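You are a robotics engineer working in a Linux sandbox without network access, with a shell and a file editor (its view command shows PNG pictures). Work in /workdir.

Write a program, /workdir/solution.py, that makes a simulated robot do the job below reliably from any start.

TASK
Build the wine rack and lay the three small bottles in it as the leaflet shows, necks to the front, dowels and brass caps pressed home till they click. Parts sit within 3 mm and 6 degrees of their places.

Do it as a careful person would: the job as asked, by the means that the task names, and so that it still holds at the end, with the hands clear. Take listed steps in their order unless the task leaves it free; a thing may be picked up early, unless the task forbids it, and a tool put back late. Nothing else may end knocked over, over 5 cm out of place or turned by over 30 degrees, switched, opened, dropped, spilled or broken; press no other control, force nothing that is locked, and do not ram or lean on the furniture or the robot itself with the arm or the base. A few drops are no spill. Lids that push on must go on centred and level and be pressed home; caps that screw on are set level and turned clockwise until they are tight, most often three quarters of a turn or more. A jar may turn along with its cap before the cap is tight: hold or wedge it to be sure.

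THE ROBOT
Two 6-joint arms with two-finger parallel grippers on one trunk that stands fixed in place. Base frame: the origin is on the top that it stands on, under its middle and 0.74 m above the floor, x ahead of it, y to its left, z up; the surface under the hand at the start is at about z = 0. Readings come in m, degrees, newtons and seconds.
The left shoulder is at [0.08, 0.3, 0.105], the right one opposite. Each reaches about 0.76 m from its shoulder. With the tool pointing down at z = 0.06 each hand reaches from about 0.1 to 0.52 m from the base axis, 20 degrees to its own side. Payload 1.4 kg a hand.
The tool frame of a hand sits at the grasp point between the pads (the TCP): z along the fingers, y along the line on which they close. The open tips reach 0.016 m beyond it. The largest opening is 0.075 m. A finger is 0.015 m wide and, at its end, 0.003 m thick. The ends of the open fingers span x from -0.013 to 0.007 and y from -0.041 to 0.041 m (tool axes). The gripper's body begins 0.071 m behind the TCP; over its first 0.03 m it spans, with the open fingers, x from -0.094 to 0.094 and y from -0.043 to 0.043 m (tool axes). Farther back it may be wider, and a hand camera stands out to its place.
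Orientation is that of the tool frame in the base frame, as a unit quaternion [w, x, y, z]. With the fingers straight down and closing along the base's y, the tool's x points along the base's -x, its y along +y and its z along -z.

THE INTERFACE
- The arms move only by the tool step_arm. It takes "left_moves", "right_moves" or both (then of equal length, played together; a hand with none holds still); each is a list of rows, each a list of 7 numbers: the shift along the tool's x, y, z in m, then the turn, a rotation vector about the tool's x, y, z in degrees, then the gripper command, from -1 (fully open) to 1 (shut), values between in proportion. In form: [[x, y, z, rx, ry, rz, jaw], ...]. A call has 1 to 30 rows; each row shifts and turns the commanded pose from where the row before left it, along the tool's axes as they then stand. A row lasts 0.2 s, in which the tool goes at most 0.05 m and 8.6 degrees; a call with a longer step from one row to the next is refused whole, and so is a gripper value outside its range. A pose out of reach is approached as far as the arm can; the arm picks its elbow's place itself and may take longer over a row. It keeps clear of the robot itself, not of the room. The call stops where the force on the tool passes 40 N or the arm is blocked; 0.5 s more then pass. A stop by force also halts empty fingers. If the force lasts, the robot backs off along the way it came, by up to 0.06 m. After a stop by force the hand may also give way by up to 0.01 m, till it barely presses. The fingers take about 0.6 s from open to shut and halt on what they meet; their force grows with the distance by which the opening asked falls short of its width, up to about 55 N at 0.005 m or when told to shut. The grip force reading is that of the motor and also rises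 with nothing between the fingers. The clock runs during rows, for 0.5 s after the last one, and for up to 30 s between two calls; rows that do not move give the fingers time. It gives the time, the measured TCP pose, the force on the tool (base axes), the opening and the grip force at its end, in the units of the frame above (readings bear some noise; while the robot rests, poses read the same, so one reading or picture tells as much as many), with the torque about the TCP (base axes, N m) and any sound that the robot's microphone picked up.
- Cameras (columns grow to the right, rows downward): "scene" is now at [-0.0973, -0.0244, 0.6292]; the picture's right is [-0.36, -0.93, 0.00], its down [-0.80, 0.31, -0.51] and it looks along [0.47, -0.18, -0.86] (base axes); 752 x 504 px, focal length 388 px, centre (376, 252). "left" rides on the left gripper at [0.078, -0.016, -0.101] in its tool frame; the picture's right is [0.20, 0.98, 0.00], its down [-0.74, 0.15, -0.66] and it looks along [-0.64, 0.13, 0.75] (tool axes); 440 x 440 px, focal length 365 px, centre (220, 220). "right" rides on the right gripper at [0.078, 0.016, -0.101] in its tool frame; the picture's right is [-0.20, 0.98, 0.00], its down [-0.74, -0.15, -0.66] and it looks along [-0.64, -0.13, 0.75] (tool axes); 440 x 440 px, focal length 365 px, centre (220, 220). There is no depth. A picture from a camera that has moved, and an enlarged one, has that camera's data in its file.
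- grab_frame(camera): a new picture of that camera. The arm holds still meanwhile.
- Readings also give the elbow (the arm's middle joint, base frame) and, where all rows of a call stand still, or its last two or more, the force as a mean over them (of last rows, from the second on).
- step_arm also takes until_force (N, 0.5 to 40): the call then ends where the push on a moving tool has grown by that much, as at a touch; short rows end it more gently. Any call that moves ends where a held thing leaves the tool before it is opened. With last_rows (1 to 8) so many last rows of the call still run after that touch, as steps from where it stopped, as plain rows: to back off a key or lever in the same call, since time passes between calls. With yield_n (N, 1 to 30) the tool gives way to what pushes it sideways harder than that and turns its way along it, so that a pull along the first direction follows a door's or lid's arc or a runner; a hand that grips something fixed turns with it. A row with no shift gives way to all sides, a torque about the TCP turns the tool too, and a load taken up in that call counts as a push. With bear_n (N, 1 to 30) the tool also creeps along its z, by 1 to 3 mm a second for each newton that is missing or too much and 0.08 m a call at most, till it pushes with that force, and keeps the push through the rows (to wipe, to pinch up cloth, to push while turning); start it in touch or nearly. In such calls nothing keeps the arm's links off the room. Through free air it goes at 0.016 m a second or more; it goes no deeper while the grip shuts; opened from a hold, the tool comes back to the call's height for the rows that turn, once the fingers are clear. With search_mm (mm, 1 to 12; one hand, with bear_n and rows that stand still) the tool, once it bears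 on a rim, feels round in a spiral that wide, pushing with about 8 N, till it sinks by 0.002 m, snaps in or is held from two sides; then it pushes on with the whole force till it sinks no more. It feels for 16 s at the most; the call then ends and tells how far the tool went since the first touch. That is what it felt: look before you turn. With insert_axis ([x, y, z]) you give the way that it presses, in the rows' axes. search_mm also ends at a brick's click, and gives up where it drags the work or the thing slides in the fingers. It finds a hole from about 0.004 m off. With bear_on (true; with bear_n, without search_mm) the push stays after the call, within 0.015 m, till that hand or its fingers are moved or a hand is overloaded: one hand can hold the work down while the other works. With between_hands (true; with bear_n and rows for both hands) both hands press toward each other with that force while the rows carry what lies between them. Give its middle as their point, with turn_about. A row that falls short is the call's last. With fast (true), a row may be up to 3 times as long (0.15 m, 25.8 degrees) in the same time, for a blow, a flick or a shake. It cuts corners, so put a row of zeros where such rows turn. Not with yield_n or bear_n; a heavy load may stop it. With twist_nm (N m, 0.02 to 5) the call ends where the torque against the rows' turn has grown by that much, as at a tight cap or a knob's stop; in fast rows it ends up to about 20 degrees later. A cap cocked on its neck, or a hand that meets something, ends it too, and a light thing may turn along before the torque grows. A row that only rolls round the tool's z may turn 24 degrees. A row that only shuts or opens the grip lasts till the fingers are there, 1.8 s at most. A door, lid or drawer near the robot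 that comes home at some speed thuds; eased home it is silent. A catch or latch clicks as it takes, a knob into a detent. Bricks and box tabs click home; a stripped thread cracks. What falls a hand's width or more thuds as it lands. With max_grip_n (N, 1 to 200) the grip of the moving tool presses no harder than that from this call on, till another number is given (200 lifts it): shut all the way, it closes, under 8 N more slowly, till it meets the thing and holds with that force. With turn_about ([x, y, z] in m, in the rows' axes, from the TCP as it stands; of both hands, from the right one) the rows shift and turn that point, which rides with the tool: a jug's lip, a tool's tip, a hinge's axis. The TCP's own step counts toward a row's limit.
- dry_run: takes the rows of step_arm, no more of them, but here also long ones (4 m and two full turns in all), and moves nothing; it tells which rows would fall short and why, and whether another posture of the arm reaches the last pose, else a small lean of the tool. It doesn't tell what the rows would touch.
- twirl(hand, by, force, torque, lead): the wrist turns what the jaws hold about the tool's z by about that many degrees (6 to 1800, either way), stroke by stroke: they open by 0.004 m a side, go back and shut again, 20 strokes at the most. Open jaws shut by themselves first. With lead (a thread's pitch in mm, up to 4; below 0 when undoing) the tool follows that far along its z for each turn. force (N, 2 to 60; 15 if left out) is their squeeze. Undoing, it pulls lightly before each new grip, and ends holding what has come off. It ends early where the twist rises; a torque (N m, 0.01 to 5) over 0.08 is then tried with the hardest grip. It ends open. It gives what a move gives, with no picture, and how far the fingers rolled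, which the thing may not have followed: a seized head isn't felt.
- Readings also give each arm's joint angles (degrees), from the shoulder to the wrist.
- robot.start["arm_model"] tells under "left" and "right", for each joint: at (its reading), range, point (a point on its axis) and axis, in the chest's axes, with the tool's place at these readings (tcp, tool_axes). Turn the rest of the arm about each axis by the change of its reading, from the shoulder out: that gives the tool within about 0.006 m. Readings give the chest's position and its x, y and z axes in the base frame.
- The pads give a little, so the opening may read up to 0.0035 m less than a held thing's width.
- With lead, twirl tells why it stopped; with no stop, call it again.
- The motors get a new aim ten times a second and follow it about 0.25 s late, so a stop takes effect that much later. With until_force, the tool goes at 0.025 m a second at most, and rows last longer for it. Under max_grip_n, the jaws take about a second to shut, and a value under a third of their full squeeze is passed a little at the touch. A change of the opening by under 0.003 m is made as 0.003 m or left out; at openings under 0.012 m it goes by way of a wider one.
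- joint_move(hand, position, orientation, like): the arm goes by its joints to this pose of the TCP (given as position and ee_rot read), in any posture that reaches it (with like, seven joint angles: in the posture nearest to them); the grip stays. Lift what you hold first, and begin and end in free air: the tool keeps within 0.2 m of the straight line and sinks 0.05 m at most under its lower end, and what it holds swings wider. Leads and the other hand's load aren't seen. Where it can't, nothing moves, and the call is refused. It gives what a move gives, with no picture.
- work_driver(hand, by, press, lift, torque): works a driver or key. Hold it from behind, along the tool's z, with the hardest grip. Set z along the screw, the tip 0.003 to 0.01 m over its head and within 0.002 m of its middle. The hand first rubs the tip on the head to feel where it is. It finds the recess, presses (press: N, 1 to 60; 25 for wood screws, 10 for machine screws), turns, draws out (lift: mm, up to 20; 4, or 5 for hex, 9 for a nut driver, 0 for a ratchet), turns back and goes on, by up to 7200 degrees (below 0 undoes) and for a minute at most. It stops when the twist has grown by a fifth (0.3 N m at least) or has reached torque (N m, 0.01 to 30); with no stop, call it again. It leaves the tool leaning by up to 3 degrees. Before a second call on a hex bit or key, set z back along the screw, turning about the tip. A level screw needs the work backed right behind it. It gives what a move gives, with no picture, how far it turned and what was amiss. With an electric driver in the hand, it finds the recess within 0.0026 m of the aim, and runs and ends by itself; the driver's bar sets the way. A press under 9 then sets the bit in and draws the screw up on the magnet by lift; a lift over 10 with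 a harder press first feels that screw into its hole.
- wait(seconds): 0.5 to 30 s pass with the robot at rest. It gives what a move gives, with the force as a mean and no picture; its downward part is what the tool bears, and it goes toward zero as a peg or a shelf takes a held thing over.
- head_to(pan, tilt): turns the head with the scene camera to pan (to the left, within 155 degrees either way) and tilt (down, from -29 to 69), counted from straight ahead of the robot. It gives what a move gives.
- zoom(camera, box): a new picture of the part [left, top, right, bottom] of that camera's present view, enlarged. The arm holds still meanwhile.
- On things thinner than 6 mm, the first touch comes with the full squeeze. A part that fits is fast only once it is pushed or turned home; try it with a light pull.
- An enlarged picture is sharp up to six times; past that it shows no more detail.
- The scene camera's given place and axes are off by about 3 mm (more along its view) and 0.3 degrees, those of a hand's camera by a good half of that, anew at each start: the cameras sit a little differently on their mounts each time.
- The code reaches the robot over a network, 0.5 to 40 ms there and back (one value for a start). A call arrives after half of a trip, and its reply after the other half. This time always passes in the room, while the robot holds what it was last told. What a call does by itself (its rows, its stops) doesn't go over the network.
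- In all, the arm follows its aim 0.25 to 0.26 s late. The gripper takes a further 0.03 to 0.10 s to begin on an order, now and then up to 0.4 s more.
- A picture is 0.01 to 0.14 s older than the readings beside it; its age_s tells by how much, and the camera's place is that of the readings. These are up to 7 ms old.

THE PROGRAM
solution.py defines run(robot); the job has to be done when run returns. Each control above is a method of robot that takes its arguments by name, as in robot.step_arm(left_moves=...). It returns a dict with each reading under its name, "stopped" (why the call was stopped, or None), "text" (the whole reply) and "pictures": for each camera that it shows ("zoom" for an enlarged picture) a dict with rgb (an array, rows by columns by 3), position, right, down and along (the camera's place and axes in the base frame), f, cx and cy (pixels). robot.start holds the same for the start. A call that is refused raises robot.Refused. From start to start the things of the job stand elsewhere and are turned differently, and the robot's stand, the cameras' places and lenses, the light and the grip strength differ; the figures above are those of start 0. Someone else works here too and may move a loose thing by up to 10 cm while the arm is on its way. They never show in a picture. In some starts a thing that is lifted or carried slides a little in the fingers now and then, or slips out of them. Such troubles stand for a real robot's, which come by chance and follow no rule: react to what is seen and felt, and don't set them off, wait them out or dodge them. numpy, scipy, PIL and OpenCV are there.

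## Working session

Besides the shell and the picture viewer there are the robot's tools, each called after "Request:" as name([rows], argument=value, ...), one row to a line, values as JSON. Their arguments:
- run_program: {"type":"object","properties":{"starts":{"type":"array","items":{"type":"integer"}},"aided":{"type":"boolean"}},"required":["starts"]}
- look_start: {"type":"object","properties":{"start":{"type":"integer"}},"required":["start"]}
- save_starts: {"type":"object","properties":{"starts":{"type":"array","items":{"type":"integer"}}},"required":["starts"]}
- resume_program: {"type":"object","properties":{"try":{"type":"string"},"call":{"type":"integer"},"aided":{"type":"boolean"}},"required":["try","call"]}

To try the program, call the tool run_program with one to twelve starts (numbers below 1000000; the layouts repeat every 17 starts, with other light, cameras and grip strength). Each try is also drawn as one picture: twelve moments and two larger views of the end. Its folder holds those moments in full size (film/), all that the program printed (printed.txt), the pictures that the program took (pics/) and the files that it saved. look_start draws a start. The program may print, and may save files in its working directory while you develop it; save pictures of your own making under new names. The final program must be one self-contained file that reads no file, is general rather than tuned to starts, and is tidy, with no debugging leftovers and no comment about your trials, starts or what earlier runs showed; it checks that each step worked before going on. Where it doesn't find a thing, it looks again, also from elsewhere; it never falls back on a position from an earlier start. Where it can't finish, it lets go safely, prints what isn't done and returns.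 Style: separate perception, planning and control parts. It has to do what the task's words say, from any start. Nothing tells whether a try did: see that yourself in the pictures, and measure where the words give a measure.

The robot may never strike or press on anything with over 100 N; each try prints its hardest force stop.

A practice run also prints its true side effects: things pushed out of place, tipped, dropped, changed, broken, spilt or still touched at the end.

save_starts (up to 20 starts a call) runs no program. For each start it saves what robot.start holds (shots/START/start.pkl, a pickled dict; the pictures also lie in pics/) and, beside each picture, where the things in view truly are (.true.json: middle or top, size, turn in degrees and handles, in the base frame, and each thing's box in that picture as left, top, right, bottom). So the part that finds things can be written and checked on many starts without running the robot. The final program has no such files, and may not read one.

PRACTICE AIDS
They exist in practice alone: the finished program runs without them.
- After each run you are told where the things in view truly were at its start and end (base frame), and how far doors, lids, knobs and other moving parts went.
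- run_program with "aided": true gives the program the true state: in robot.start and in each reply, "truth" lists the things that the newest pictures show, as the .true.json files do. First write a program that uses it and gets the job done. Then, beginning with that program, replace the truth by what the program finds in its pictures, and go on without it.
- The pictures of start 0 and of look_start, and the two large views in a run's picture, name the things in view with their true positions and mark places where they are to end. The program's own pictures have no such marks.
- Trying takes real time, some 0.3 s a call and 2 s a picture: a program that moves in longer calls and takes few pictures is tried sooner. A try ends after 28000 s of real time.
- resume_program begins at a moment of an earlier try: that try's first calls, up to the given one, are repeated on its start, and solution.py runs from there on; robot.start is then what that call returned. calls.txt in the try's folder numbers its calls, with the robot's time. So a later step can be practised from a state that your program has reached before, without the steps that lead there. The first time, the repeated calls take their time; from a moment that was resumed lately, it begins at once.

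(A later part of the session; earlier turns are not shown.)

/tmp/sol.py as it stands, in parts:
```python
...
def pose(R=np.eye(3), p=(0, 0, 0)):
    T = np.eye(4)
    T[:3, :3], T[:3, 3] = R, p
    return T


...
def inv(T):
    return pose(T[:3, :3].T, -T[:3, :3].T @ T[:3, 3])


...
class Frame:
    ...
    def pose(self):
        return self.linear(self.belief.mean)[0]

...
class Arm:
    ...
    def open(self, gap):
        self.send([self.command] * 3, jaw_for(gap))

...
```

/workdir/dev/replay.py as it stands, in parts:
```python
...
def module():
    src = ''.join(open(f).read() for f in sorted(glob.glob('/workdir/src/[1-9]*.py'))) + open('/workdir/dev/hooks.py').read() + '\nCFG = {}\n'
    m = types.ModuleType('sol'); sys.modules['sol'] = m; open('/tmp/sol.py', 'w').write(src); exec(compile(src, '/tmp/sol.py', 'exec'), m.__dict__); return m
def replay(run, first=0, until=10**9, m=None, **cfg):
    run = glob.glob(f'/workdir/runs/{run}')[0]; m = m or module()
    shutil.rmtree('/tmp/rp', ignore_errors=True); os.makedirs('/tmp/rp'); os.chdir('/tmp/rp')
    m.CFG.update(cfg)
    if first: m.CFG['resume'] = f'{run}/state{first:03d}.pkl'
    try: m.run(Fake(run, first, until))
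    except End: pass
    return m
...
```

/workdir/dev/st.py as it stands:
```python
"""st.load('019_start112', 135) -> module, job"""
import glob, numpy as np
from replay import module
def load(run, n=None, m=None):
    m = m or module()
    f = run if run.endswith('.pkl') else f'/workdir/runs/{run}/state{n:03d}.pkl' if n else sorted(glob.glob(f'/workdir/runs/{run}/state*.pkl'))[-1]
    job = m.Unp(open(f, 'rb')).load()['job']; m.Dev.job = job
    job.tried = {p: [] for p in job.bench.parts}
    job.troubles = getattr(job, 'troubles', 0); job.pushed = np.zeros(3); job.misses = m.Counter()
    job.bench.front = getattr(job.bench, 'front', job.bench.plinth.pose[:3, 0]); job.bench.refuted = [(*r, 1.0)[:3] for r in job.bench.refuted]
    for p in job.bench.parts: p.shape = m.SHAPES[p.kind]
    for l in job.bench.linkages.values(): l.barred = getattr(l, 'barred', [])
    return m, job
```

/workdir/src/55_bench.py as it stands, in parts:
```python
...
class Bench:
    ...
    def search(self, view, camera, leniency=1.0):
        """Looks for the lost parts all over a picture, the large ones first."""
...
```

Request:
run_program(starts=[591,592,593,594,595,596])

```text
start 591: the program ran to its end; ended at 1112 s after 870 calls; force stops 0; side effects: none; picture: runs/037_start591/film.png
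truly, at the start (base frame, m): limestone plinth middle [0.295, -0.149, 0.008], turned 163.0 degrees; rack post middle [0.263, 0.218, 0.051], turned -90.0 degrees; rack post middle [0.263, 0.156, 0.051], turned -90.0 degrees; rack post middle [0.25, 0.098, 0.051], turned 153.0 degrees; rack post middle [0.255, 0.002, 0.051], turned 43.0 degrees; two bottle back rail middle [0.313, 0.125, 0.019], turned -90.0 degrees; two bottle neck rail middle [0.361, 0.125, 0.025], turned -90.0 degrees; one bottle back rail middle [0.409, 0.125, 0.019], turned -90.0 degrees; one bottle neck rail middle [0.457, 0.125, 0.025], turned -90.0 degrees; small merlot bottle middle [0.375, -0.425, 0.043], turned -90.0 degrees; small rose bottle middle [0.375, -0.505, 0.043], turned -90.0 degrees; small chardonnay bottle middle [0.375, -0.345, 0.043], turned -90.0 degrees; beech dowel middle [0.232, 0.232, 0.015], turned 5.0 degrees; brass post cap middle [0.204, -0.336, 0.02], turned -71.0 degrees; beech dowel middle [0.212, 0.156, 0.035], turned -90.0 degrees; beech dowel middle [0.212, 0.094, 0.035], turned -90.0 degrees
truly, at the end (base frame, m): limestone plinth middle [0.295, -0.149, 0.008], turned -91.0 degrees; rack post middle [0.233, -0.242, 0.078], turned -165.0 degrees; rack post middle [0.353, -0.245, 0.078], turned -165.0 degrees; rack post middle [0.236, -0.052, 0.078], turned 154.0 degrees; rack post middle [0.356, -0.055, 0.078], turned 28.0 degrees; two bottle back rail middle [0.355, -0.15, 0.026], turned -91.0 degrees; two bottle neck rail middle [0.235, -0.147, 0.032], turned -91.0 degrees; one bottle back rail middle [0.354, -0.15, 0.096], turned -91.0 degrees; one bottle neck rail middle [0.235, -0.147, 0.102], turned -91.0 degrees; small merlot bottle middle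 [0.294, -0.148, 0.12], turned -91.0 degrees; small rose bottle middle [0.295, -0.112, 0.05], turned -91.0 degrees; small chardonnay bottle middle [0.294, -0.186, 0.05], turned -91.0 degrees; brass post cap middle [0.356, -0.055, 0.117], turned 34.0 degrees; brass post cap middle [0.236, -0.052, 0.117], turned 30.0 degrees; brass post cap middle [0.353, -0.245, 0.117], turned -30.0 degrees; brass post cap middle [0.233, -0.242, 0.117], turned 30.0 degrees
The rack is built and the three bottles lie in it.
done 19 troubles 0 t 1111.6 cpu 122 MB 537

start 592: the program ran to its end; ended at 1040 s after 804 calls; force stops 0; side effects: none; picture: runs/037_start592/film.png
truly, at the start (base frame, m): limestone plinth middle [0.212, -0.144, 0.008], turned 7.0 degrees; rack post middle [0.263, 0.218, 0.051], turned -90.0 degrees; rack post middle [0.261, 0.18, 0.051], turned -98.0 degrees; rack post middle [0.263, 0.094, 0.051], turned -90.0 degrees; rack post middle [0.193, -0.051, 0.019], turned -173.0 degrees; two bottle back rail middle [0.313, 0.125, 0.019], turned -90.0 degrees; two bottle neck rail middle [0.361, 0.125, 0.025], turned -90.0 degrees; one bottle back rail middle [0.409, 0.125, 0.019], turned -90.0 degrees; one bottle neck rail middle [0.457, 0.125, 0.025], turned -90.0 degrees; small merlot bottle middle [0.375, -0.425, 0.043], turned -90.0 degrees; small chardonnay bottle middle [0.375, -0.345, 0.043], turned -90.0 degrees; beech dowel middle [0.212, 0.218, 0.035], turned -90.0 degrees; brass post cap middle [0.223, -0.332, 0.02], turned -90.0 degrees; beech dowel middle [0.18, 0.14, 0.006], turned 176.0 degrees; beech dowel middle [0.212, 0.094, 0.035], turned -90.0 degrees; beech dowel middle [0.212, 0.032, 0.035], turned -90.0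 degrees
truly, at the end (base frame, m): limestone plinth middle [0.296, -0.149, 0.008], turned 89.0 degrees; rack post middle [0.235, -0.243, 0.078], turned -165.0 degrees; rack post middle [0.237, -0.053, 0.078], turned -113.0 degrees; rack post middle [0.356, -0.054, 0.078], turned -104.0 degrees; rack post middle [0.356, -0.245, 0.078], turned -108.0 degrees; two bottle back rail middle [0.356, -0.15, 0.026], turned -90.0 degrees; two bottle neck rail middle [0.236, -0.149, 0.032], turned -91.0 degrees; one bottle back rail middle [0.357, -0.149, 0.096], turned -90.0 degrees; one bottle neck rail middle [0.236, -0.148, 0.102], turned -91.0 degrees; small merlot bottle middle [0.297, -0.149, 0.12], turned -90.0 degrees; small rose bottle middle [0.296, -0.112, 0.05], turned -90.0 degrees; small chardonnay bottle middle [0.299, -0.186, 0.05], turned -90.0 degrees; brass post cap middle [0.356, -0.054, 0.117], turned 0.0 degrees; brass post cap middle [0.356, -0.245, 0.117], turned -15.0 degrees; brass post cap middle [0.237, -0.053, 0.117], turned 15.0 degrees; brass post cap middle [0.235, -0.243, 0.117], turned 15.0 degrees
Not done: a chardonnay is not square.
done 19 troubles 0 t 1040.0 cpu 116 MB 538

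start 593: the program ran to its end; ended at 1080 s after 868 calls; force stops 0; side effects: none; picture: runs/037_start593/film.png
truly, at the start (base frame, m): limestone plinth middle [0.365, -0.157, 0.008], turned 102.0 degrees; rack post middle [0.268, 0.199, 0.051], turned 33.0 degrees; rack post middle [0.263, 0.156, 0.051], turned -90.0 degrees; rack post middle [0.175, 0.084, 0.042], turned -72.0 degrees; rack post middle [0.245, 0.045, 0.051], turned -53.0 degrees; two bottle back rail middle [0.313, 0.125, 0.019], turned -90.0 degrees; two bottle neck rail middle [0.361, 0.125, 0.025], turned -90.0 degrees; one bottle back rail middle [0.409, 0.125, 0.019], turned -90.0 degrees; one bottle neck rail middle [0.457, 0.125, 0.025], turned -90.0 degrees; small merlot bottle middle [0.375, -0.425, 0.043], turned -90.0 degrees; small chardonnay bottle middle [0.375, -0.345, 0.043], turned -90.0 degrees; beech dowel middle [0.212, 0.218, 0.035], turned -90.0 degrees; brass post cap middle [0.223, -0.332, 0.02], turned -90.0 degrees; beech dowel middle [0.212, 0.156, 0.035], turned -90.0 degrees; beech dowel middle [0.212, 0.094, 0.035], turned -90.0 degrees; beech dowel middle [0.239, -0.027, 0.006], turned 126.0 degrees
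truly, at the end (base frame, m): limestone plinth middle [0.29, -0.15, 0.008], turned 91.0 degrees; rack post middle [0.232, -0.246, 0.078], turned -44.0 degrees; rack post middle [0.228, -0.057, 0.078], turned -105.0 degrees; rack post middle [0.354, -0.243, 0.078], turned -147.0 degrees; rack post middle [0.349, -0.053, 0.078], turned -83.0 degrees; two bottle back rail middle [0.35, -0.148, 0.026], turned -88.0 degrees; two bottle neck rail middle [0.231, -0.151, 0.032], turned -89.0 degrees; one bottle back rail middle [0.351, -0.148, 0.096], turned -88.0 degrees; one bottle neck rail middle [0.23, -0.151, 0.102], turned -89.0 degrees; small merlot bottle middle [0.29, -0.15, 0.12], turned -88.0 degrees; small rose bottle middle [0.289, -0.113, 0.05], turned -88.0 degrees; small chardonnay bottle middle [0.292, -0.187, 0.05], turned -88.0 degrees; brass post cap middle [0.349, -0.053, 0.117], turned 0.0 degrees; brass post cap middle [0.354, -0.243, 0.117], turned -14.0 degrees; brass post cap middle [0.228, -0.057, 0.117], turned 0.0 degrees; brass post cap middle [0.232, -0.246, 0.117], turned 137.0 degrees
Trouble: the low neck rail does not go in.
The rack is built and the three bottles lie in it.
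done 19 troubles 1 t 1080.1 cpu 113 MB 566

start 594: the program ran to its end; ended at 1938 s after 1557 calls; force stops 0; side effects: none; picture: runs/037_start594/film.png
truly, at the start (base frame, m): limestone plinth middle [0.218, -0.129, 0.008], turned 171.0 degrees; rack post middle [0.263, 0.189, 0.051], turned 73.0 degrees; rack post middle [0.177, 0.14, 0.042], turned 111.0 degrees; rack post middle [0.176, 0.093, 0.042], turned 36.0 degrees; rack post middle [0.263, 0.032, 0.051], turned -90.0 degrees; two bottle back rail middle [0.313, 0.125, 0.019], turned -90.0 degrees; two bottle neck rail middle [0.361, 0.125, 0.025], turned -90.0 degrees; one bottle back rail middle [0.409, 0.125, 0.019], turned -90.0 degrees; one bottle neck rail middle [0.457, 0.125, 0.025], turned -90.0 degrees; small merlot bottle middle [0.375, -0.425, 0.043], turned -90.0 degrees; small chardonnay bottle middle [0.375, -0.345, 0.043], turned -90.0 degrees; beech dowel middle [0.212, 0.218, 0.035], turned -90.0 degrees; brass post cap middle [0.223, -0.332, 0.02], turned -90.0 degrees; beech dowel middle [0.212, 0.156, 0.035], turned -90.0 degrees; beech dowel middle [0.212, 0.094, 0.035], turned -90.0 degrees; beech dowel middle [0.224, 0.007, 0.015], turned 63.0 degrees
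truly, at the end (base frame, m): limestone plinth middle [0.289, -0.157, 0.008], turned -90.0 degrees; rack post middle [0.228, -0.251, 0.078], turned -3.0 degrees; rack post middle [0.349, -0.252, 0.078], turned 35.0 degrees; rack post middle [0.231, -0.06, 0.078], turned 22.0 degrees; rack post middle [0.349, -0.061, 0.078], turned -105.0 degrees; two bottle back rail middle [0.349, -0.157, 0.026], turned -90.0 degrees; two bottle neck rail middle [0.23, -0.156, 0.032], turned -91.0 degrees; one bottle back rail middle [0.349, -0.156, 0.096], turned -90.0 degrees; one bottle neck rail middle [0.23, -0.156, 0.102], turned -91.0 degrees; small merlot bottle middle [0.289, -0.156, 0.12], turned -90.0 degrees; small rose bottle middle [0.29, -0.119, 0.05], turned -90.0 degrees; small chardonnay bottle middle [0.288, -0.193, 0.05], turned -90.0 degrees; brass post cap middle [0.349, -0.061, 0.117], turned -15.0 degrees; brass post cap middle [0.231, -0.06, 0.117], turned 18.0 degrees; brass post cap middle [0.349, -0.252, 0.117], turned 165.0 degrees; brass post cap middle [0.228, -0.251, 0.117], turned 65.0 degrees
Trouble: the dowel is not where it was.
Trouble: the low neck rail is not where it was.
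Trouble: the dowel is not where it was.
Trouble: the dowel is not where it was.
Trouble: the dowel is not where it was.
Trouble: the dowel is not where it was.
Trouble: the dowel is not where it was.
Trouble: the dowel is not where it was.
Trouble: the dowel is nowhere to be seen.
Trouble: the dowel is not where it was.
Trouble: the dowel is not where it was.
Trouble: the dowel cannot be set down as it is held.
Not done: a dowel did not click.
done 19 troubles 13 t 1937.9 cpu 245 MB 624

start 595: the program ran to its end; ended at 943 s after 711 calls; force stops 0; side effects: none; picture: runs/037_start595/film.png
truly, at the start (base frame, m): limestone plinth middle [0.203, -0.131, 0.008], turned -17.0 degrees; rack post middle [0.263, 0.218, 0.051], turned -90.0 degrees; rack post middle [0.263, 0.156, 0.051], turned -90.0 degrees; rack post middle [0.263, 0.094, 0.051], turned -90.0 degrees; rack post middle [0.371, -0.019, 0.042], turned 98.0 degrees; two bottle back rail middle [0.313, 0.125, 0.019], turned -90.0 degrees; two bottle neck rail middle [0.361, 0.125, 0.025], turned -90.0 degrees; one bottle back rail middle [0.409, 0.125, 0.019], turned -90.0 degrees; one bottle neck rail middle [0.457, 0.125, 0.025], turned -90.0 degrees; small merlot bottle middle [0.375, -0.425, 0.043], turned -90.0 degrees; small chardonnay bottle middle [0.375, -0.345, 0.043], turned -90.0 degrees; beech dowel middle [0.212, 0.218, 0.035], turned -90.0 degrees; brass post cap middle [0.206, -0.335, 0.02], turned -15.0 degrees; beech dowel middle [0.212, 0.156, 0.035], turned -90.0 degrees; beech dowel middle [0.212, 0.094, 0.035], turned -90.0 degrees; beech dowel middle [0.212, 0.032, 0.035], turned -90.0 degrees
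truly, at the end (base frame, m): limestone plinth middle [0.296, -0.15, 0.008], turned 87.0 degrees; rack post middle [0.231, -0.242, 0.078], turned 179.0 degrees; rack post middle [0.353, -0.247, 0.078], turned -180.0 degrees; rack post middle [0.359, -0.058, 0.078], turned -106.0 degrees; rack post middle [0.241, -0.052, 0.078], turned 143.0 degrees; two bottle back rail middle [0.356, -0.153, 0.026], turned -92.0 degrees; two bottle neck rail middle [0.236, -0.147, 0.032], turned -93.0 degrees; one bottle back rail middle [0.356, -0.153, 0.096], turned -92.0 degrees; one bottle neck rail middle [0.236, -0.147, 0.102], turned -93.0 degrees; small merlot bottle middle [0.296, -0.15, 0.12], turned -93.0 degrees; small rose bottle middle [0.297, -0.113, 0.05], turned -92.0 degrees; small chardonnay bottle middle [0.295, -0.187, 0.05], turned -92.0 degrees; brass post cap middle [0.359, -0.058, 0.117], turned 75.0 degrees; brass post cap middle [0.241, -0.052, 0.117], turned 30.0 degrees; brass post cap middle [0.353, -0.247, 0.117], turned -30.0 degrees; brass post cap middle [0.231, -0.242, 0.117], turned 16.0 degrees
The rack is built and the three bottles lie in it.
done 19 troubles 0 t 942.5 cpu 107 MB 595

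start 596: the program ran to its end; ended at 941 s after 718 calls; force stops 0; side effects: none; picture: runs/037_start596/film.png
truly, at the start (base frame, m): limestone plinth middle [0.355, -0.158, 0.008], turned -170.0 degrees; rack post middle [0.263, 0.218, 0.051], turned -90.0 degrees; rack post middle [0.248, 0.165, 0.051], turned 100.0 degrees; rack post middle [0.252, 0.113, 0.051], turned 44.0 degrees; rack post middle [0.188, -0.043, 0.042], turned 64.0 degrees; two bottle back rail middle [0.313, 0.125, 0.019], turned -90.0 degrees; two bottle neck rail middle [0.366, 0.114, 0.025], turned -91.0 degrees; one bottle back rail middle [0.409, 0.125, 0.019], turned -90.0 degrees; one bottle neck rail middle [0.474, 0.233, 0.025], turned 97.0 degrees; small merlot bottle middle [0.375, -0.425, 0.043], turned -90.0 degrees; small chardonnay bottle middle [0.375, -0.345, 0.043], turned -90.0 degrees; beech dowel middle [0.212, 0.218, 0.035], turned -90.0 degrees; brass post cap middle [0.223, -0.332, 0.02], turned -90.0 degrees; beech dowel middle [0.212, 0.156, 0.035], turned -90.0 degrees; beech dowel middle [0.212, 0.094, 0.035], turned -90.0 degrees; beech dowel middle [0.194, 0.011, 0.015], turned 22.0 degrees
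truly, at the end (base frame, m): limestone plinth middle [0.296, -0.151, 0.008], turned -91.0 degrees; rack post middle [0.235, -0.246, 0.078], turned 180.0 degrees; rack post middle [0.356, -0.247, 0.078], turned 27.0 degrees; rack post middle [0.238, -0.056, 0.078], turned 29.0 degrees; rack post middle [0.356, -0.057, 0.078], turned 50.0 degrees; two bottle back rail middle [0.356, -0.151, 0.026], turned -90.0 degrees; two bottle neck rail middle [0.236, -0.151, 0.032], turned -91.0 degrees; one bottle back rail middle [0.356, -0.152, 0.096], turned -90.0 degrees; one bottle neck rail middle [0.236, -0.151, 0.102], turned 89.0 degrees; small merlot bottle middle [0.296, -0.151, 0.12], turned -91.0 degrees; small rose bottle middle [0.296, -0.114, 0.05], turned -90.0 degrees; small chardonnay bottle middle [0.296, -0.188, 0.05], turned -90.0 degrees; brass post cap middle [0.356, -0.057, 0.117], turned 0.0 degrees; brass post cap middle [0.238, -0.056, 0.117], turned 30.0 degrees; brass post cap middle [0.356, -0.247, 0.117], turned -30.0 degrees; brass post cap middle [0.235, -0.246, 0.117], turned 45.0 degrees
The rack is built and the three bottles lie in it.
done 19 troubles 0 t 941.2 cpu 108 MB 509
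```

```bash
cd /workdir; python dev/th.py '037*' 'low rail' | tail -n +6 | cut -c1-330; python dev/th.py '037*' 'top rail' | tail -n +6 | cut -c1-330; grep -n "\*\*\|?? flaw" runs/037_start594/dev.txt | sed -E 's/ +/ /g' | cut -c1-150
```

```text
037_start591 266 L:49.0/-0.9 p3:47.4/-1.3 p7:45.7/-2.0 L:49.0/-0.8 p3:48.1/-1.0 p7:44.9/-2.1 L:50.5/0.1 p3:50.2/0.0 L:46.7/-0.9 p3:44.0/-1.2 fit:16.0/-0.3
037_start591 405 L:51.3/0.6 p3:49.8/0.7 p7:43.8/1.2 L:48.6/0.8 p3:48.1/0.8 p7:44.1/1.7 L:50.0/0.1 p3:50.4/0.1 L:45.0/0.4 fit:16.0/0.0
037_start592 262 L:51.9/-0.2 p3:51.5/-0.2 p7:49.9/-0.6 L:51.1/-0.7 p3:47.7/-1.1 L:43.4/-1.7 fit:16.4/-0.2
037_start592 350 L:50.6/-0.1 p3:50.5/-0.0 p7:50.1/0.2 L:51.8/-0.2 p3:51.1/-0.1 p7:50.5/0.2 L:44.9/1.3 fit:16.0/0.1
037_start593 253 L:51.7/0.2 p3:50.7/0.2 p7:50.9/0.1 L:52.3/-0.1 p3:51.5/0.0 p7:51.1/-0.1 L:51.6/-0.2 L:51.0/-0.1 L:51.6/0.2 L:51.4/0.1 L:48.6/-1.0 p3:48.6/-1.0 L:50.8/-0.4 FAIL:0.0/0.0
037_start593 428 L:50.3/-0.7 L:51.1/0.2 L:50.0/-0.3 p3:50.0/-0.2 p7:31.0/1.8 fit:16.3/0.2
037_start594 305 L:51.5/-0.4 p3:51.6/-0.2 p7:50.5/-0.2 L:51.6/-0.1 p3:51.3/-0.1 p7:50.7/0.1 L:50.8/-0.1 p3:50.6/-0.1 L:50.4/0.2 p3:50.5/0.2 L:50.8/0.3 L:49.3/-0.4 p3:47.2/-0.8 p7:43.6/-2.5 L:48.2/-0.2 p3:46.0/-0.5 p7:42.5/-3.2 L:50.0/-0.1 p3:47.1/
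037_start594 475 L:51.2/-0.0 p3:51.0/-0.0 p7:50.0/-0.0 L:51.2/0.7 p3:50.2/0.6 p7:49.6/0.2 L:47.1/0.4 p2:36.8/-1.8 p5:30.8/-1.4 p9:28.7/-1.2 FAIL:0.0/0.0
037_start594 1111 L:51.5/-0.2 L:46.0/-0.7 fit:15.9/-0.2
037_start595 193 L:50.7/0.3 p3:50.7/0.3 p7:46.3/-0.1 L:49.8/-0.4 p3:48.1/-0.5 p7:44.5/0.7 L:45.3/-0.5 fit:16.3/-0.0
037_start595 293 L:50.9/-0.1 p3:50.3/-0.1 p7:49.8/-0.1 L:50.8/0.3 p3:50.5/0.3 p7:50.3/0.4 L:42.3/1.0 fit:16.4/0.2
037_start596 211 L:50.3/-0.6 p3:49.3/-0.8 p7:44.7/-1.9 L:49.3/-1.0 p3:48.9/-1.1 p7:45.3/-1.8 L:49.7/-0.6 p3:49.5/-0.6 L:44.4/-1.3 fit:15.6/0.2
037_start596 309 L:49.9/-0.8 p3:48.6/-1.1 p7:45.3/-2.1 L:49.9/-0.9 p3:49.4/-0.9 p7:45.9/-2.1 L:46.4/-0.5 fit:15.8/0.1
037_start591 625 L:117.9/0.8 p3:116.2/1.0 L:119.4/0.5 L:114.2/0.1 fit:86.2/-0.5
037_start591 676 L:119.2/0.0 p3:117.3/0.3 p7:117.2/0.1 L:119.1/-0.1 p3:117.7/0.1 p7:116.9/-0.0 L:119.8/-0.2 L:116.0/0.6 p3:103.7/2.1 fit:85.7/0.0
037_start592 569 L:116.7/1.6 p3:116.2/1.6 L:118.7/0.1 p3:118.4/0.1 p7:117.8/-0.1 L:110.7/-0.5 fit:86.1/-0.1
037_start592 625 L:119.0/0.1 p3:118.1/0.2 p7:117.1/0.1 L:113.7/1.5 fit:85.9/0.2
037_start593 636 L:117.1/-0.4 p3:115.9/-1.0 p7:112.7/-3.4 L:117.3/-0.4 p3:116.7/-0.8 p7:112.8/-2.7 L:112.0/0.2 fit:86.0/-0.2
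037_start593 694 L:118.5/0.4 p3:116.7/0.7 p7:112.6/1.9 L:112.8/1.2 fit:86.3/0.4
037_start594 1285 L:117.1/1.3 p3:116.5/1.4 p7:112.6/1.5 L:118.3/-0.5 p3:118.0/-0.5 p7:118.3/0.0 L:110.8/-0.5 fit:86.5/-0.3
037_start594 1350 L:117.6/-0.6 p3:114.1/-0.7 p7:113.1/-2.3 L:119.9/0.0 p3:118.3/0.1 p7:118.1/0.1 L:119.4/-0.1 L:119.5/-0.3 L:109.6/1.2 fit:86.0/0.1
037_start595 529 L:116.9/1.3 p3:114.5/1.5 p7:112.4/2.7 L:119.3/-0.0 p3:117.8/0.1 p7:117.8/0.4 L:108.5/1.1 fit:85.8/0.1
037_start596 507 L:117.6/1.3 p3:117.2/1.4 p7:112.2/1.3 L:118.0/0.0 p3:118.0/0.1 p7:118.2/0.3 L:111.1/-0.5 fit:86.1/-0.2
130:221 297s ** the dowel is not where it was
286:447 548s ?? flaw is not fully down low_back at [ 0.5 59.6 17.3] ax [ 0.8 -0.7] yaw 0.3 
345:528 639s ** the low neck rail is not where it was
348:530 643s ?? flaw is not fully down low_neck at [ 0. -60. 30.9] ax [-1.5 -0.7] yaw -0.0 
376:594 719s ?? flaw did not click dowel2 at [-95.1 -60.5 9.4] ax [ 0.1 -1.7] 
396:613 742s ?? flaw did not click dowel2 at [-94.6 -59.9 3.7] ax [-0.6 0.1] 
420:636 766s ** the dowel is not where it was
435:671 816s ** the dowel is not where it was
446:703 855s ** the dowel is not where it was
457:734 899s ** the dowel is not where it was
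472:768 946s ** the dowel is not where it was
487:804 1000s ** the dowel is not where it was
502:844 1052s ** the dowel is nowhere to be seen
531:917 1144s ** the dowel is not where it was
550:965 1202s ** the dowel is not where it was
569:1007 1262s ** the dowel cannot be set down as it is held
572:1009 1265s ** the dowel cannot be set down as it is held
```

```bash
cd /workdir; grep -n "chardonnay" runs/037_start592/dev.txt | sed -E 's/ +/ /g' | cut -c1-220 | tail -40
```

```text
285:428 570s grip chardonnay[ 378 -350 43] hold(right lean -78 x 7 z 72 slack 9 cost 0.1 head 0 roll 0)
288:436 581s look right f364 n6 cpu0.1 chardonnay 0.87
290:436 581s fit right place(chardonnay 37 95)
291:439 584s look right f364 n9 cpu0.1 chardonnay 0.81
293:439 584s lay right place(chardonnay 37 95) 
294:441 587s look right f364 n7 cpu0.1 bottle_board 0.54|chardonnay 0.79
296:442 587s look scene f1610 n12 cpu0.1 bottle_board 0.50|chardonnay 0.78
297:446 591s aim: off 2.0 F [ 0.1 1.9 -2.2] gap 51.5 chardonnay at [35.9 96.6 51.5] ax [ 0.1 -0.3] 
298:449 595s seat: F [2.9 2.8 5.5] gap 51.5 chardonnay at [36.5 97.3 50.6] ax [ 0.1 -0.3] 
300:453 599s fit: chardonnay at [36.8 97.1 50.2] ax [0.1 0.1] plinth 
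329:493 648s look right f922 n7 cpu0.1 chardonnay 0.59|post2 0.89
535:775 1012s look right f364 n14 cpu0.2 chardonnay 0.41|merlot 0.80
538:777 1014s look right f364 n13 cpu0.1 chardonnay 0.56|merlot 0.82
```

```bash
cd /workdir; sed -n 283,335p runs/037_start592/dev.txt | sed -E 's/ +/ /g' | cut -c1-200; cat dev/fin.py; python dev/fin.py '03[1-7]*' | tail -30
```

```text
428 570s fit: rose at [-37.4 93.9 49.9] ax [ 0.3 -0. ] plinth 
428 570s == advance 7 cpu 83 
428 570s grip chardonnay[ 378 -350 43] hold(right lean -78 x 7 z 72 slack 9 cost 0.1 head 0 roll 0)
431 575s look right f364 n7 cpu0.1 
434 579s close: F [2.8 0.3 6.2] gap 51.5 tool [ 402.9 -350.3 49.4]
436 581s look right f364 n6 cpu0.1 chardonnay 0.87
436 581s inhand [ 6.4 0.1 71.9] lean -78.4 roll 0.0 
436 581s fit right place(chardonnay 37 95)
439 584s look right f364 n9 cpu0.1 chardonnay 0.81
439 584s inhand [ 6.4 0. 71.8] lean -78.4 roll 0.0 
439 584s lay right place(chardonnay 37 95) 
441 587s look right f364 n7 cpu0.1 bottle_board 0.54|chardonnay 0.79
441 587s inhand [ 6.4 0. 71.7] lean -78.4 roll 0.0 
442 587s look scene f1610 n12 cpu0.1 bottle_board 0.50|chardonnay 0.78
446 591s aim: off 2.0 F [ 0.1 1.9 -2.2] gap 51.5 chardonnay at [35.9 96.6 51.5] ax [ 0.1 -0.3] 
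449 595s seat: F [2.9 2.8 5.5] gap 51.5 chardonnay at [36.5 97.3 50.6] ax [ 0.1 -0.3] 
453 599s look right f364 n8 cpu0.2 
453 599s fit: chardonnay at [36.8 97.1 50.2] ax [0.1 0.1] plinth 
453 599s == advance 8 cpu 84 
453 599s grip post3[269 90 50] hold(right lean 14 x 0 z 45 slack 9 cost 0.5 head 59 roll 0)
458 607s look right f364 n8 cpu0.1 
462 612s close: F [ 1.2 -2.8 3.8] gap 22.5 tool [269.4 89.6 53. ]
464 614s look right f364 n8 cpu0.1 post3 0.79 d[-0.4 -0.5 0.3]
464 614s inhand [ 0.8 -0. 44.6] lean 15.2 roll 0.2 
464 614s fit right place(post -95 60)
467 617s look right f364 n9 cpu0.1 post3 0.85
467 617s inhand [ 0.7 -0. 44.7] lean 15.3 roll 0.2 
467 617s thread right place(post -95 60) 
469 619s look right f933 n8 cpu0.1 parts_board 0.58|post3 0.88
469 619s inhand [ 0.5 0. 44.6] lean 15.4 roll 0.1 
470 619s look scene f1940 n11 cpu0.1 post3 0.96
474 624s aim: off 0.4 F [6.2 3.3 2. ] gap 22.5 post3 at [-95.7 58.6 58.2] ax [ 0.3 -0.1] 
475 626s land: F [ 1.4 -0.4 3.3] gap 22.5 post3 at [-95.1 58.1 46.6] ax [-0.6 0.6] 
476 627s seat: F [8.6 6.1 3.4] gap 22.5 post3 at [-95. 58.4 36.5] ax [-0.3 0.1] 
480 631s look right f364 n9 cpu0.2 post3 0.85 d[-1.6 0. -0.5]
480 631s fit: post3 at [-95.4 58.7 36.1] ax [ 0.3 -0.3] plinth 
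480 631s == advance 9 cpu 87 
480 631s grip post2[ 436 -280 41] hold(right lean 14 x 0 z 45 slack 9 cost 1.0 head 0 roll 0)
483 637s look right f364 n6 cpu0.1 
486 641s close: F [-0.9 -2. 3.5] gap 22.5 tool [ 435.5 -280. 43.9]
488 643s look right f364 n6 cpu0.1 post2 0.89
488 643s inhand [-0.3 0.1 44. ] lean 15.9 roll -0.0 
488 643s fit right place(post 95 60)
491 646s look right f364 n14 cpu0.1 post2 0.90
491 646s inhand [-0.4 0. 44. ] lean 16.0 roll -0.1 
491 646s thread right place(post 95 60) 
493 648s look right f922 n7 cpu0.1 chardonnay 0.59|post2 0.89
493 648s inhand [-0.6 0.1 43.9] lean 16.1 roll -0.1 
494 648s look scene f1940 n7 cpu0.1 bottle_board 0.48|post2 0.87 d[-0.3 -0.3 0.3]
495 650s aim: off 0.4 F [ 1.1 -0.4 3. ] gap 22.5 post2 at [94.5 62.5 57.9] ax [-0.4 -0. ] 
496 652s land: F [0.9 0. 3.5] gap 22.5 post2 at [95.1 60.9 45.7] ax [-0.8 1.4] 
497 653s seat: F [7.3 2.2 3.2] gap 22.5 post2 at [95. 60.1 36.8] ax [ 0. -0.2] 
501 657s look right f364 n12 cpu0.2 
"""fin.py GLOB...: true end errors (mm, plinth frame) from aided runs' last truth; and believed errors"""
import sys,glob,os,numpy as np,replay,st
m=replay.module();A=[]
for d in sorted(sum((glob.glob('/workdir/runs/'+g) for g in sys.argv[1:]),[])):
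    if not os.path.exists(d+'/printed.txt') or 'done 19' not in open(d+'/printed.txt').read(): continue
    log=replay.load_log(d);last={}
    gs=[e for e in log if e[1]=='grab_frame' and e[2]['camera']=='scene']
    T=gs[-1][3].get('truth')
    _,job=st.load(os.path.basename(d),None,m);b=job.bench
    bel={p.kind:(m.inv(b.plinth.pose)@p.part.pose)[:3,3]-p.local[:3,3] for s in b.steps for p in s if p.kind in m.BOTTLES}
    out='bel '+' '.join('%+.1f'%(bel[k][1]*1e3) for k in m.BOTTLES)
    if T:
        posts=np.array([q['centre'] for q in T if q['name']=='rack post']);pl=[q for q in T if 'plinth' in q['name']]
        if len(posts)==4 and pl:
            c=(posts.mean(0)*2+np.array(pl[0]['centre']))/3;y=b.plinth.pose[:3,1];x=b.plinth.pose[:3,0];row=[]
            for k,xx in zip(m.BOTTLES,(-.037,.037,0)):
                q=[q for q in T if k in q['name']]
                row.append((np.array(q[0]['centre'])-c)@y*1e3 if q else np.nan)
            out+='  true '+' '.join('%+.1f'%v for v in row);A.append(row+[bel[k][1]*1e3 for k in m.BOTTLES])
    print(os.path.basename(d),out)
A=np.array(A)
if len(A): print('true mean',np.nanmean(A[:,:3],0).round(2),'sd',np.nanstd(A[:,:3],0).round(2),'true-bel mean',np.nanmean(A[:,:3]-A[:,3:],0).round(2),'sd',np.nanstd(A[:,:3]-A[:,3:],0).round(2))
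032_start480 bel -1.1 -1.3 -0.9  true -0.6 -1.1 -0.4
033_start505 bel -0.4 -0.4 -0.5
033_start506 bel -1.5 -0.3 -0.8
033_start507 bel -1.0 +0.5 +0.1
033_start508 bel -0.0 -0.2 -0.7
033_start509 bel -0.0 +0.4 -1.4
033_start510 bel -1.2 -0.8 -0.5
033_start511 bel -0.9 +0.7 -1.2
033_start512 bel +0.1 +0.2 -1.2
033_start513 bel -1.8 -1.1 -0.4
033_start514 bel +0.7 -1.4 -1.7
033_start523 bel -0.9 +0.4 +0.0
033_start540 bel +0.2 -0.4 -1.8
034_start549 bel -0.4 +0.0 -1.5
034_start550 bel +0.3 +0.2 -0.5
034_start551 bel -1.4 -0.4 -0.9
034_start552 bel -0.4 -0.0 +0.7
034_start553 bel +0.5 +0.3 -0.8
034_start554 bel -0.8 +0.9 -0.2
034_start555 bel +0.1 -0.4 -1.4
034_start556 bel -0.7 -0.2 -1.4
034_start558 bel -0.1 -0.2 +0.1
034_start559 bel -1.1 -1.2 -1.3
034_start560 bel +0.3 -0.8 -0.3
034_start561 bel -0.4 +0.5 -1.8
035_start562 bel -0.0 -0.5 -0.8
035_start563 bel -0.6 +1.2 +0.0
035_start564 bel -0.3 +1.4 -0.4
035_start565 bel -0.4 -1.0 -1.0
035_start566 bel -1.2 +0.9 -0.6Traceback (most recent call last):
  File "/workdir/dev/fin.py", line 10, in <module>
    bel={p.kind:(m.inv(b.plinth.pose)@p.part.pose)[:3,3]-p.local[:3,3] for s in b.steps for p in s if p.kind in m.BOTTLES}
                                      ^^^^^^^^^^^
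AttributeError: 'NoneType' object has no attribute 'pose'
```

```bash
cd /workdir; python dev/fin.py '031*' '032*' '037_start592' 2>&1 | tail -22; ls runs/037_start592/ | grep -v "^v\|state" ; cd dev; python - <<'EOF'
import st, replay, numpy as np, glob, re
m=replay.module()
for n in sorted(int(re.findall(r'(\d+)\.pkl',f)[0]) for f in glob.glob('/workdir/runs/037_start592/state*.pkl')):
    if n<420: continue
    _,job=st.load('037_start592',n,m);b=job.bench
    print(n,[(p.kind,((m.inv(b.plinth.pose)@p.part.pose)[:3,3]*1e3).round(1)) for s in b.steps for p in s if p.kind in m.BOTTLES and p.part], (b.plinth.pose[:3,3]*1e3).round(1))
EOF
```

```text
031_start459 bel -0.1 -0.5 -0.2  true -0.6 -0.5 +0.6
031_start460 bel -0.5 +0.0 +0.0  true +0.4 +0.9 +0.8
031_start461 bel -1.6 +0.6 -1.5  true -1.2 +1.2 -0.9
031_start462 bel -1.4 +0.1 -0.3  true -0.7 +0.4 +0.8
031_start463 bel -1.4 -1.5 -1.6  true -0.8 -1.6 -0.6
031_start464 bel +0.8 -0.3 -0.2  true +0.9 -0.2 +0.4
031_start465 bel -1.4 +0.2 -0.9  true -1.0 +0.0 -1.0
031_start466 bel -1.7 +1.2 -1.9  true -1.2 +1.9 -2.1
031_start467 bel +0.5 -0.7 -1.5  true +1.0 -0.1 -0.9
031_start468 bel +0.5 -0.6 -1.0  true +0.8 -1.2 -1.1
031_start469 bel -1.5 +0.0 -0.6  true -1.4 +0.7 -0.2
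031_start470 bel +0.5 +0.4 -0.1  true +0.5 +0.5 +1.1
032_start471 bel -0.5 -0.0 +0.0  true -0.0 +0.4 +1.2
032_start474 bel -0.9 +0.5 +0.2  true -0.5 +1.1 +1.9
032_start475 bel -1.0 -1.2 -0.1  true +0.5 +0.1 +1.4
032_start480 bel -1.1 -1.3 -0.9  true -0.6 -1.1 -0.4
037_start592 bel -1.4 +2.3 -0.1
true mean [-0.2  0.2  0.1] sd [0.8 0.9 1.1] true-bel mean [0.4 0.4 0.7] sd [0.4 0.4 0.5]
calls.txt
dev.txt
film
film.png
log.pkl
pics
printed.txt
solution.py
start.pkl
428 [('rose', array([-37.4,  93.9,  49.9]))] [ 301.5 -153.9   -0. ]
453 [('rose', array([-37.2,  93.6,  50.1])), ('chardonnay', array([36.8, 97.1, 50.2]))] [ 301.6 -153.8   -0.1]
480 [('rose', array([-37.2,  93.4,  50.3])), ('chardonnay', array([36.7, 97.1, 50.2]))] [ 301.5 -153.7   -0.1]
501 [('rose', array([-37.4,  93.4,  50.3])), ('chardonnay', array([36.8, 97.5, 49.7]))] [ 301.5 -153.9   -0.1]
528 [('rose', array([-37.4,  93.6,  50.2])), ('chardonnay', array([36.8, 97.3, 49.6]))] [ 301.6 -153.8   -0.1]
554 [('rose', array([-37.2,  93.6,  50.2])), ('chardonnay', array([36.8, 97.4, 49.7]))] [ 301.6 -153.9   -0.1]
610 [('rose', array([-36.9,  93.9,  50.2])), ('chardonnay', array([36.7, 97.4, 49.9]))] [ 301.8 -153.9   -0.1]
661 [('rose', array([-36.9,  93.8,  50.3])), ('chardonnay', array([36.2, 97.4, 49.9]))] [ 301.7 -153.9    0. ]
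687 [('rose', array([-36.8,  93.8,  50.3])), ('chardonnay', array([36.3, 97.4, 49.8]))] [ 301.8 -153.7    0. ]
712 [('rose', array([-36.7,  93.6,  50.2])), ('chardonnay', array([36.6, 97.3, 49.9]))] [ 301.7 -153.8    0. ]
735 [('rose', array([-37.1,  93.6,  50.1])), ('chardonnay', array([36.5, 97.3, 49.8]))] [ 301.8 -153.7    0. ]
762 [('rose', array([-37. ,  93.7,  50.1])), ('chardonnay', array([36.7, 97.3, 49.8]))] [ 301.8 -153.8    0. ]
786 [('rose', array([-37.2,  93.6,  50.2])), ('chardonnay', array([36.9, 97.3, 49.8])), ('merlot', array([ -0.5,  94.9, 120. ]))] [ 301.8 -153.8    0. ]
```

View /workdir/runs/037_start592/v777.jpg

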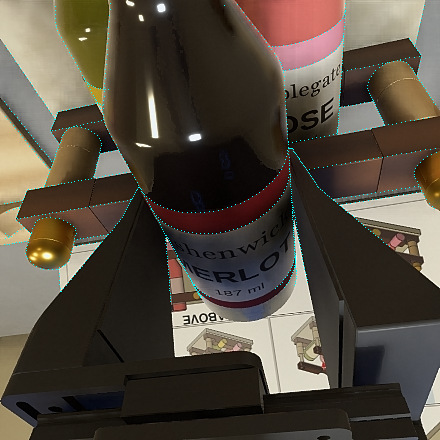

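```bash
cd /workdir; cat > dev/bo.py <<'EOF'
"""bottle placing statistics: believed place after aim, seat and release"""
import sys, glob, re, numpy as np
A=[]
for f in sorted(sum((glob.glob('/workdir/runs/'+g+'/dev.txt') for g in sys.argv[1:]),[])):
    cur={}
    for l in open(f):
        m=re.search(r'(aim|seat|fit):.*?(rose|chardonnay|merlot) at \[(.*?)\]',l)
        if m:
            p=np.array(m.group(3).split(),float)-{'rose':(-37,95,50),'chardonnay':(37,95,50),'merlot':(0,95,120)}[m.group(2)]
            cur.setdefault(m.group(1),[]).append(p)
            if m.group(1)=='fit' and len(cur)==3:
                A.append(np.r_[cur['aim'][0],cur['seat'][-1],p,len(cur['aim']),m.group(2)=='merlot']);cur={}
A=np.array(A);np.set_printoptions(precision=2,suppress=True,linewidth=150)
for k in (0,1):
    B=A[A[:,-1]==k];print('merlot' if k else 'low',len(B),'aim/seat/fit mean',B.mean(0)[:10],'\n   sd',B.std(0)[:9],'\n   seat-aim y',(B[:,4]-B[:,1]).mean().round(2),(B[:,4]-B[:,1]).std().round(2),'fit-seat y',(B[:,7]-B[:,4]).mean().round(2),(B[:,7]-B[:,4]).std().round(2),'worst',np.sort(B[:,7])[[0,1,2,-3,-2,-1]])
EOF
python dev/bo.py '03[1-7]*'; sed -n 286,345p runs/037_start594/dev.txt | sed -E 's/ +/ /g' | cut -c1-190
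```

```text
low 122 aim/seat/fit mean [-0.06 -0.01  4.68 -0.3   0.04  0.4  -0.18 -0.3   0.21  1.  ] 
   sd [0.55 0.51 1.36 0.54 0.65 0.74 0.63 0.67 1.27] 
   seat-aim y 0.06 0.79 fit-seat y -0.34 0.24 worst [-1.8 -1.7 -1.6  1.1  1.2  2.1]
merlot 58 aim/seat/fit mean [-0.18 -0.18  4.88 -0.14 -0.21  0.09  0.04 -0.84 -0.06  1.  ] 
   sd [0.49 0.41 0.97 0.41 0.65 0.36 0.47 0.7  0.18] 
   seat-aim y -0.03 0.73 fit-seat y -0.63 0.33 worst [-2.5 -2.5 -1.9  0.1  0.2  0.7]
447 548s ?? flaw is not fully down low_back at [ 0.5 59.6 17.3] ax [ 0.8 -0.7] yaw 0.3 
447 548s mend place(low back rail 0 60) hold(right lean 10 x 0 z 19 slack 9 cost 0.3 head 90 roll 0)
447 548s grip low_back[ 356 -146 27] hold(right lean 10 x 0 z 19 slack 9 cost 0.3 head 90 roll 0)
450 551s look right f364 n8 cpu0.1 
453 556s close: F [-1.3 1.4 4.4] gap 23.6 tool [ 355.9 -145.9 35.5]
454 556s ~~ refit low_back fitted 0.72 [0. 0. 0.] [0. 0. 0.]
454 556s look right f364 n4 cpu0.1 plinth 0.87|low_back 0.72
454 556s inhand [ 0. -0.4 18.8] lean 10.6 roll -0.5 
456 557s ~~ refit low_back fitted 0.72 [0. 0. 0.] [0. 0. 0.]
456 557s look right f364 n4 cpu0.1 plinth 0.87|low_back 0.73
456 557s inhand [-0. -0.5 18.8] lean 10.5 roll -0.5 
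456 557s true_up: F [-7.9 -3.3 -0.2] gap 23.6 low_back at [-0.1 59.4 17. ] ax [0.3 0.2] yaw 0.3 
457 558s seat: F [-0.1 -2.2 6. ] gap 23.6 low_back at [ 0.2 59.3 16.8] ax [0.2 0.2] yaw 0.3 
461 562s look right f364 n8 cpu0.2 
461 562s == advance 5 cpu 88 
461 562s grip low_neck[361 129 25] hold(left lean 20 x 0 z 19 slack 9 cost 0.7 head -89 roll 0)
467 574s look left f364 n10 cpu0.2 
470 578s close: F [-0.1 0.8 4.6] gap 23.6 tool [360.8 129. 27.5]
472 580s look left f364 n8 cpu0.2 low_neck 0.74 d[-0.5 -0.3 -0.1]
472 580s inhand [ 0.1 0.1 18.3] lean 20.0 roll -0.1 
472 580s fit left place(low neck rail 0 -60)
475 584s look left f364 n8 cpu0.1 bottle_board 0.47|low_neck 0.77 d[-0.9 -0.3 0.5]
475 584s inhand [ 0.1 0.1 18.3] lean 20.0 roll -0.1 
475 584s thread left place(low neck rail 0 -60) 
477 586s look left f364 n8 cpu0.1 bottle_board 0.55|low_neck 0.76 d[0.5 0. 0.5]
477 586s inhand [-0. 0.2 18.4] lean 20.0 roll -0.2 
478 586s look scene f1772 n7 cpu0.1 low_neck 0.70
483 591s aim: off 0.7 F [-1.6 1.7 1.1] gap 23.6 low_neck at [ 0.8 -58.3 58.5] ax [-0.4 1.2] yaw 1.1 
484 593s land: F [ 2.1 -6.2 7.9] gap 23.6 low_neck at [ 1.8 -57. 51.2] ax [-0. 1.1] yaw 1.1 
485 594s push: 3 F [-3.3 5.8 3.5] gap 23.6 low_neck at [ 1.9 -57. 51. ] ax [-0. 1.1] yaw 1.1 
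487 595s look left f364 n8 cpu0.2 bottle_board 0.59|low_neck 0.77
487 595s inhand [-0. 0.2 18.4] lean 19.9 roll -0.2 
488 597s push: 7 F [-2.5 6.4 7.1] gap 23.6 low_neck at [ 1.6 -57.1 50. ] ax [-0. 1.3] yaw 1.2 
490 598s look left f364 n8 cpu0.2 bottle_board 0.57|low_neck 0.78
490 598s inhand [-0.4 0.1 18.6] lean 19.8 roll -0.2 
493 601s look left f364 n8 cpu0.2 bottle_board 0.56|low_neck 0.79
493 601s inhand [-0.5 0.1 18.7] lean 19.8 roll -0.2 
500 608s aim: off 1.9 F [ 0.6 -1.8 -4.5] gap 23.6 low_neck at [ 0.3 -56.4 65.6] ax [-0.2 -0.1] yaw 1.2 
501 610s land: F [-0.7 -0.7 4.4] gap 23.6 low_neck at [ 2.2 -56.9 51.2] ax [0.7 0.8] yaw 1.1 
502 612s push: 3 F [ 1.5 -1.8 7.7] gap 23.6 low_neck at [ 2.6 -56.8 50.2] ax [0.6 0.8] yaw 1.1 
504 612s look left f364 n8 cpu0.2 bottle_board 0.59|low_neck 0.78
504 612s inhand [-0.5 0.1 18.7] lean 19.2 roll -0.2 
505 614s push: 7 F [-5.5 12.2 5. ] gap 23.6 low_neck at [ 2.5 -56.9 49.6] ax [0.2 1. ] yaw 1.0 
507 615s look left f364 n8 cpu0.2 bottle_board 0.60|low_neck 0.78
507 615s inhand [-0.5 0.1 18.8] lean 19.1 roll -0.2 
510 618s look left f364 n8 cpu0.2 low_neck 0.79
510 618s inhand [-0.5 0.1 18.8] lean 19.1 roll -0.2 
513 621s look left f364 n8 cpu0.1 bottle_board 0.59|low_neck 0.78 d[-0.9 -0. -0.7]
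513 621s inhand [-0.5 0.1 18.8] lean 19.1 roll -0.2 
514 621s look scene f1772 n6 cpu0.1 low_neck 0.80
519 626s aim: off 1.2 F [ 5.2 -10.3 2. ] gap 23.6 low_neck at [ 3.7 -60.1 58. ] ax [-0.7 -0.1] yaw -0.3 
520 628s land: F [ 1.9 -2.4 5.8] gap 23.6 low_neck at [ 1.5 -59.6 47.1] ax [ 0.4 -0.1] yaw -0.0 
522 632s push: 2 F [-3.3 7.2 8.7] gap 23.6 low_neck at [ 3.3 -59.9 36.8] ax [-1.8 -0.9] yaw -0.0 
523 633s push: 5 F [-1. 1.3 10.4] gap 23.6 low_neck at [ 3.8 -59.7 30.8] ax [-1.4 -0.7] yaw -0.0 
524 634s push: 9 F [-1.7 3. 14.7] gap 23.6 low_neck at [ 3.9 -59.6 28.7] ax [-1.2 -0.6] yaw -0.0 
524 634s seat: F [-1.7 3. 14.7] gap 23.6 low_neck at [ 3.9 -59.6 28.7] ax [-1.2 -0.6] yaw -0.0 
528 639s look left f364 n12 cpu0.5 bottle_board 0.53|plinth 0.50|merlot 0.56|low_neck 0.29|dowel2 0.22
528 639s ~~ refit low_neck fitted 0.30 [0. 0. 0.] [0. 0. 0.]
528 639s refute low_neck[ 236 -146 47]
528 639s ** the low neck rail is not where it was
```

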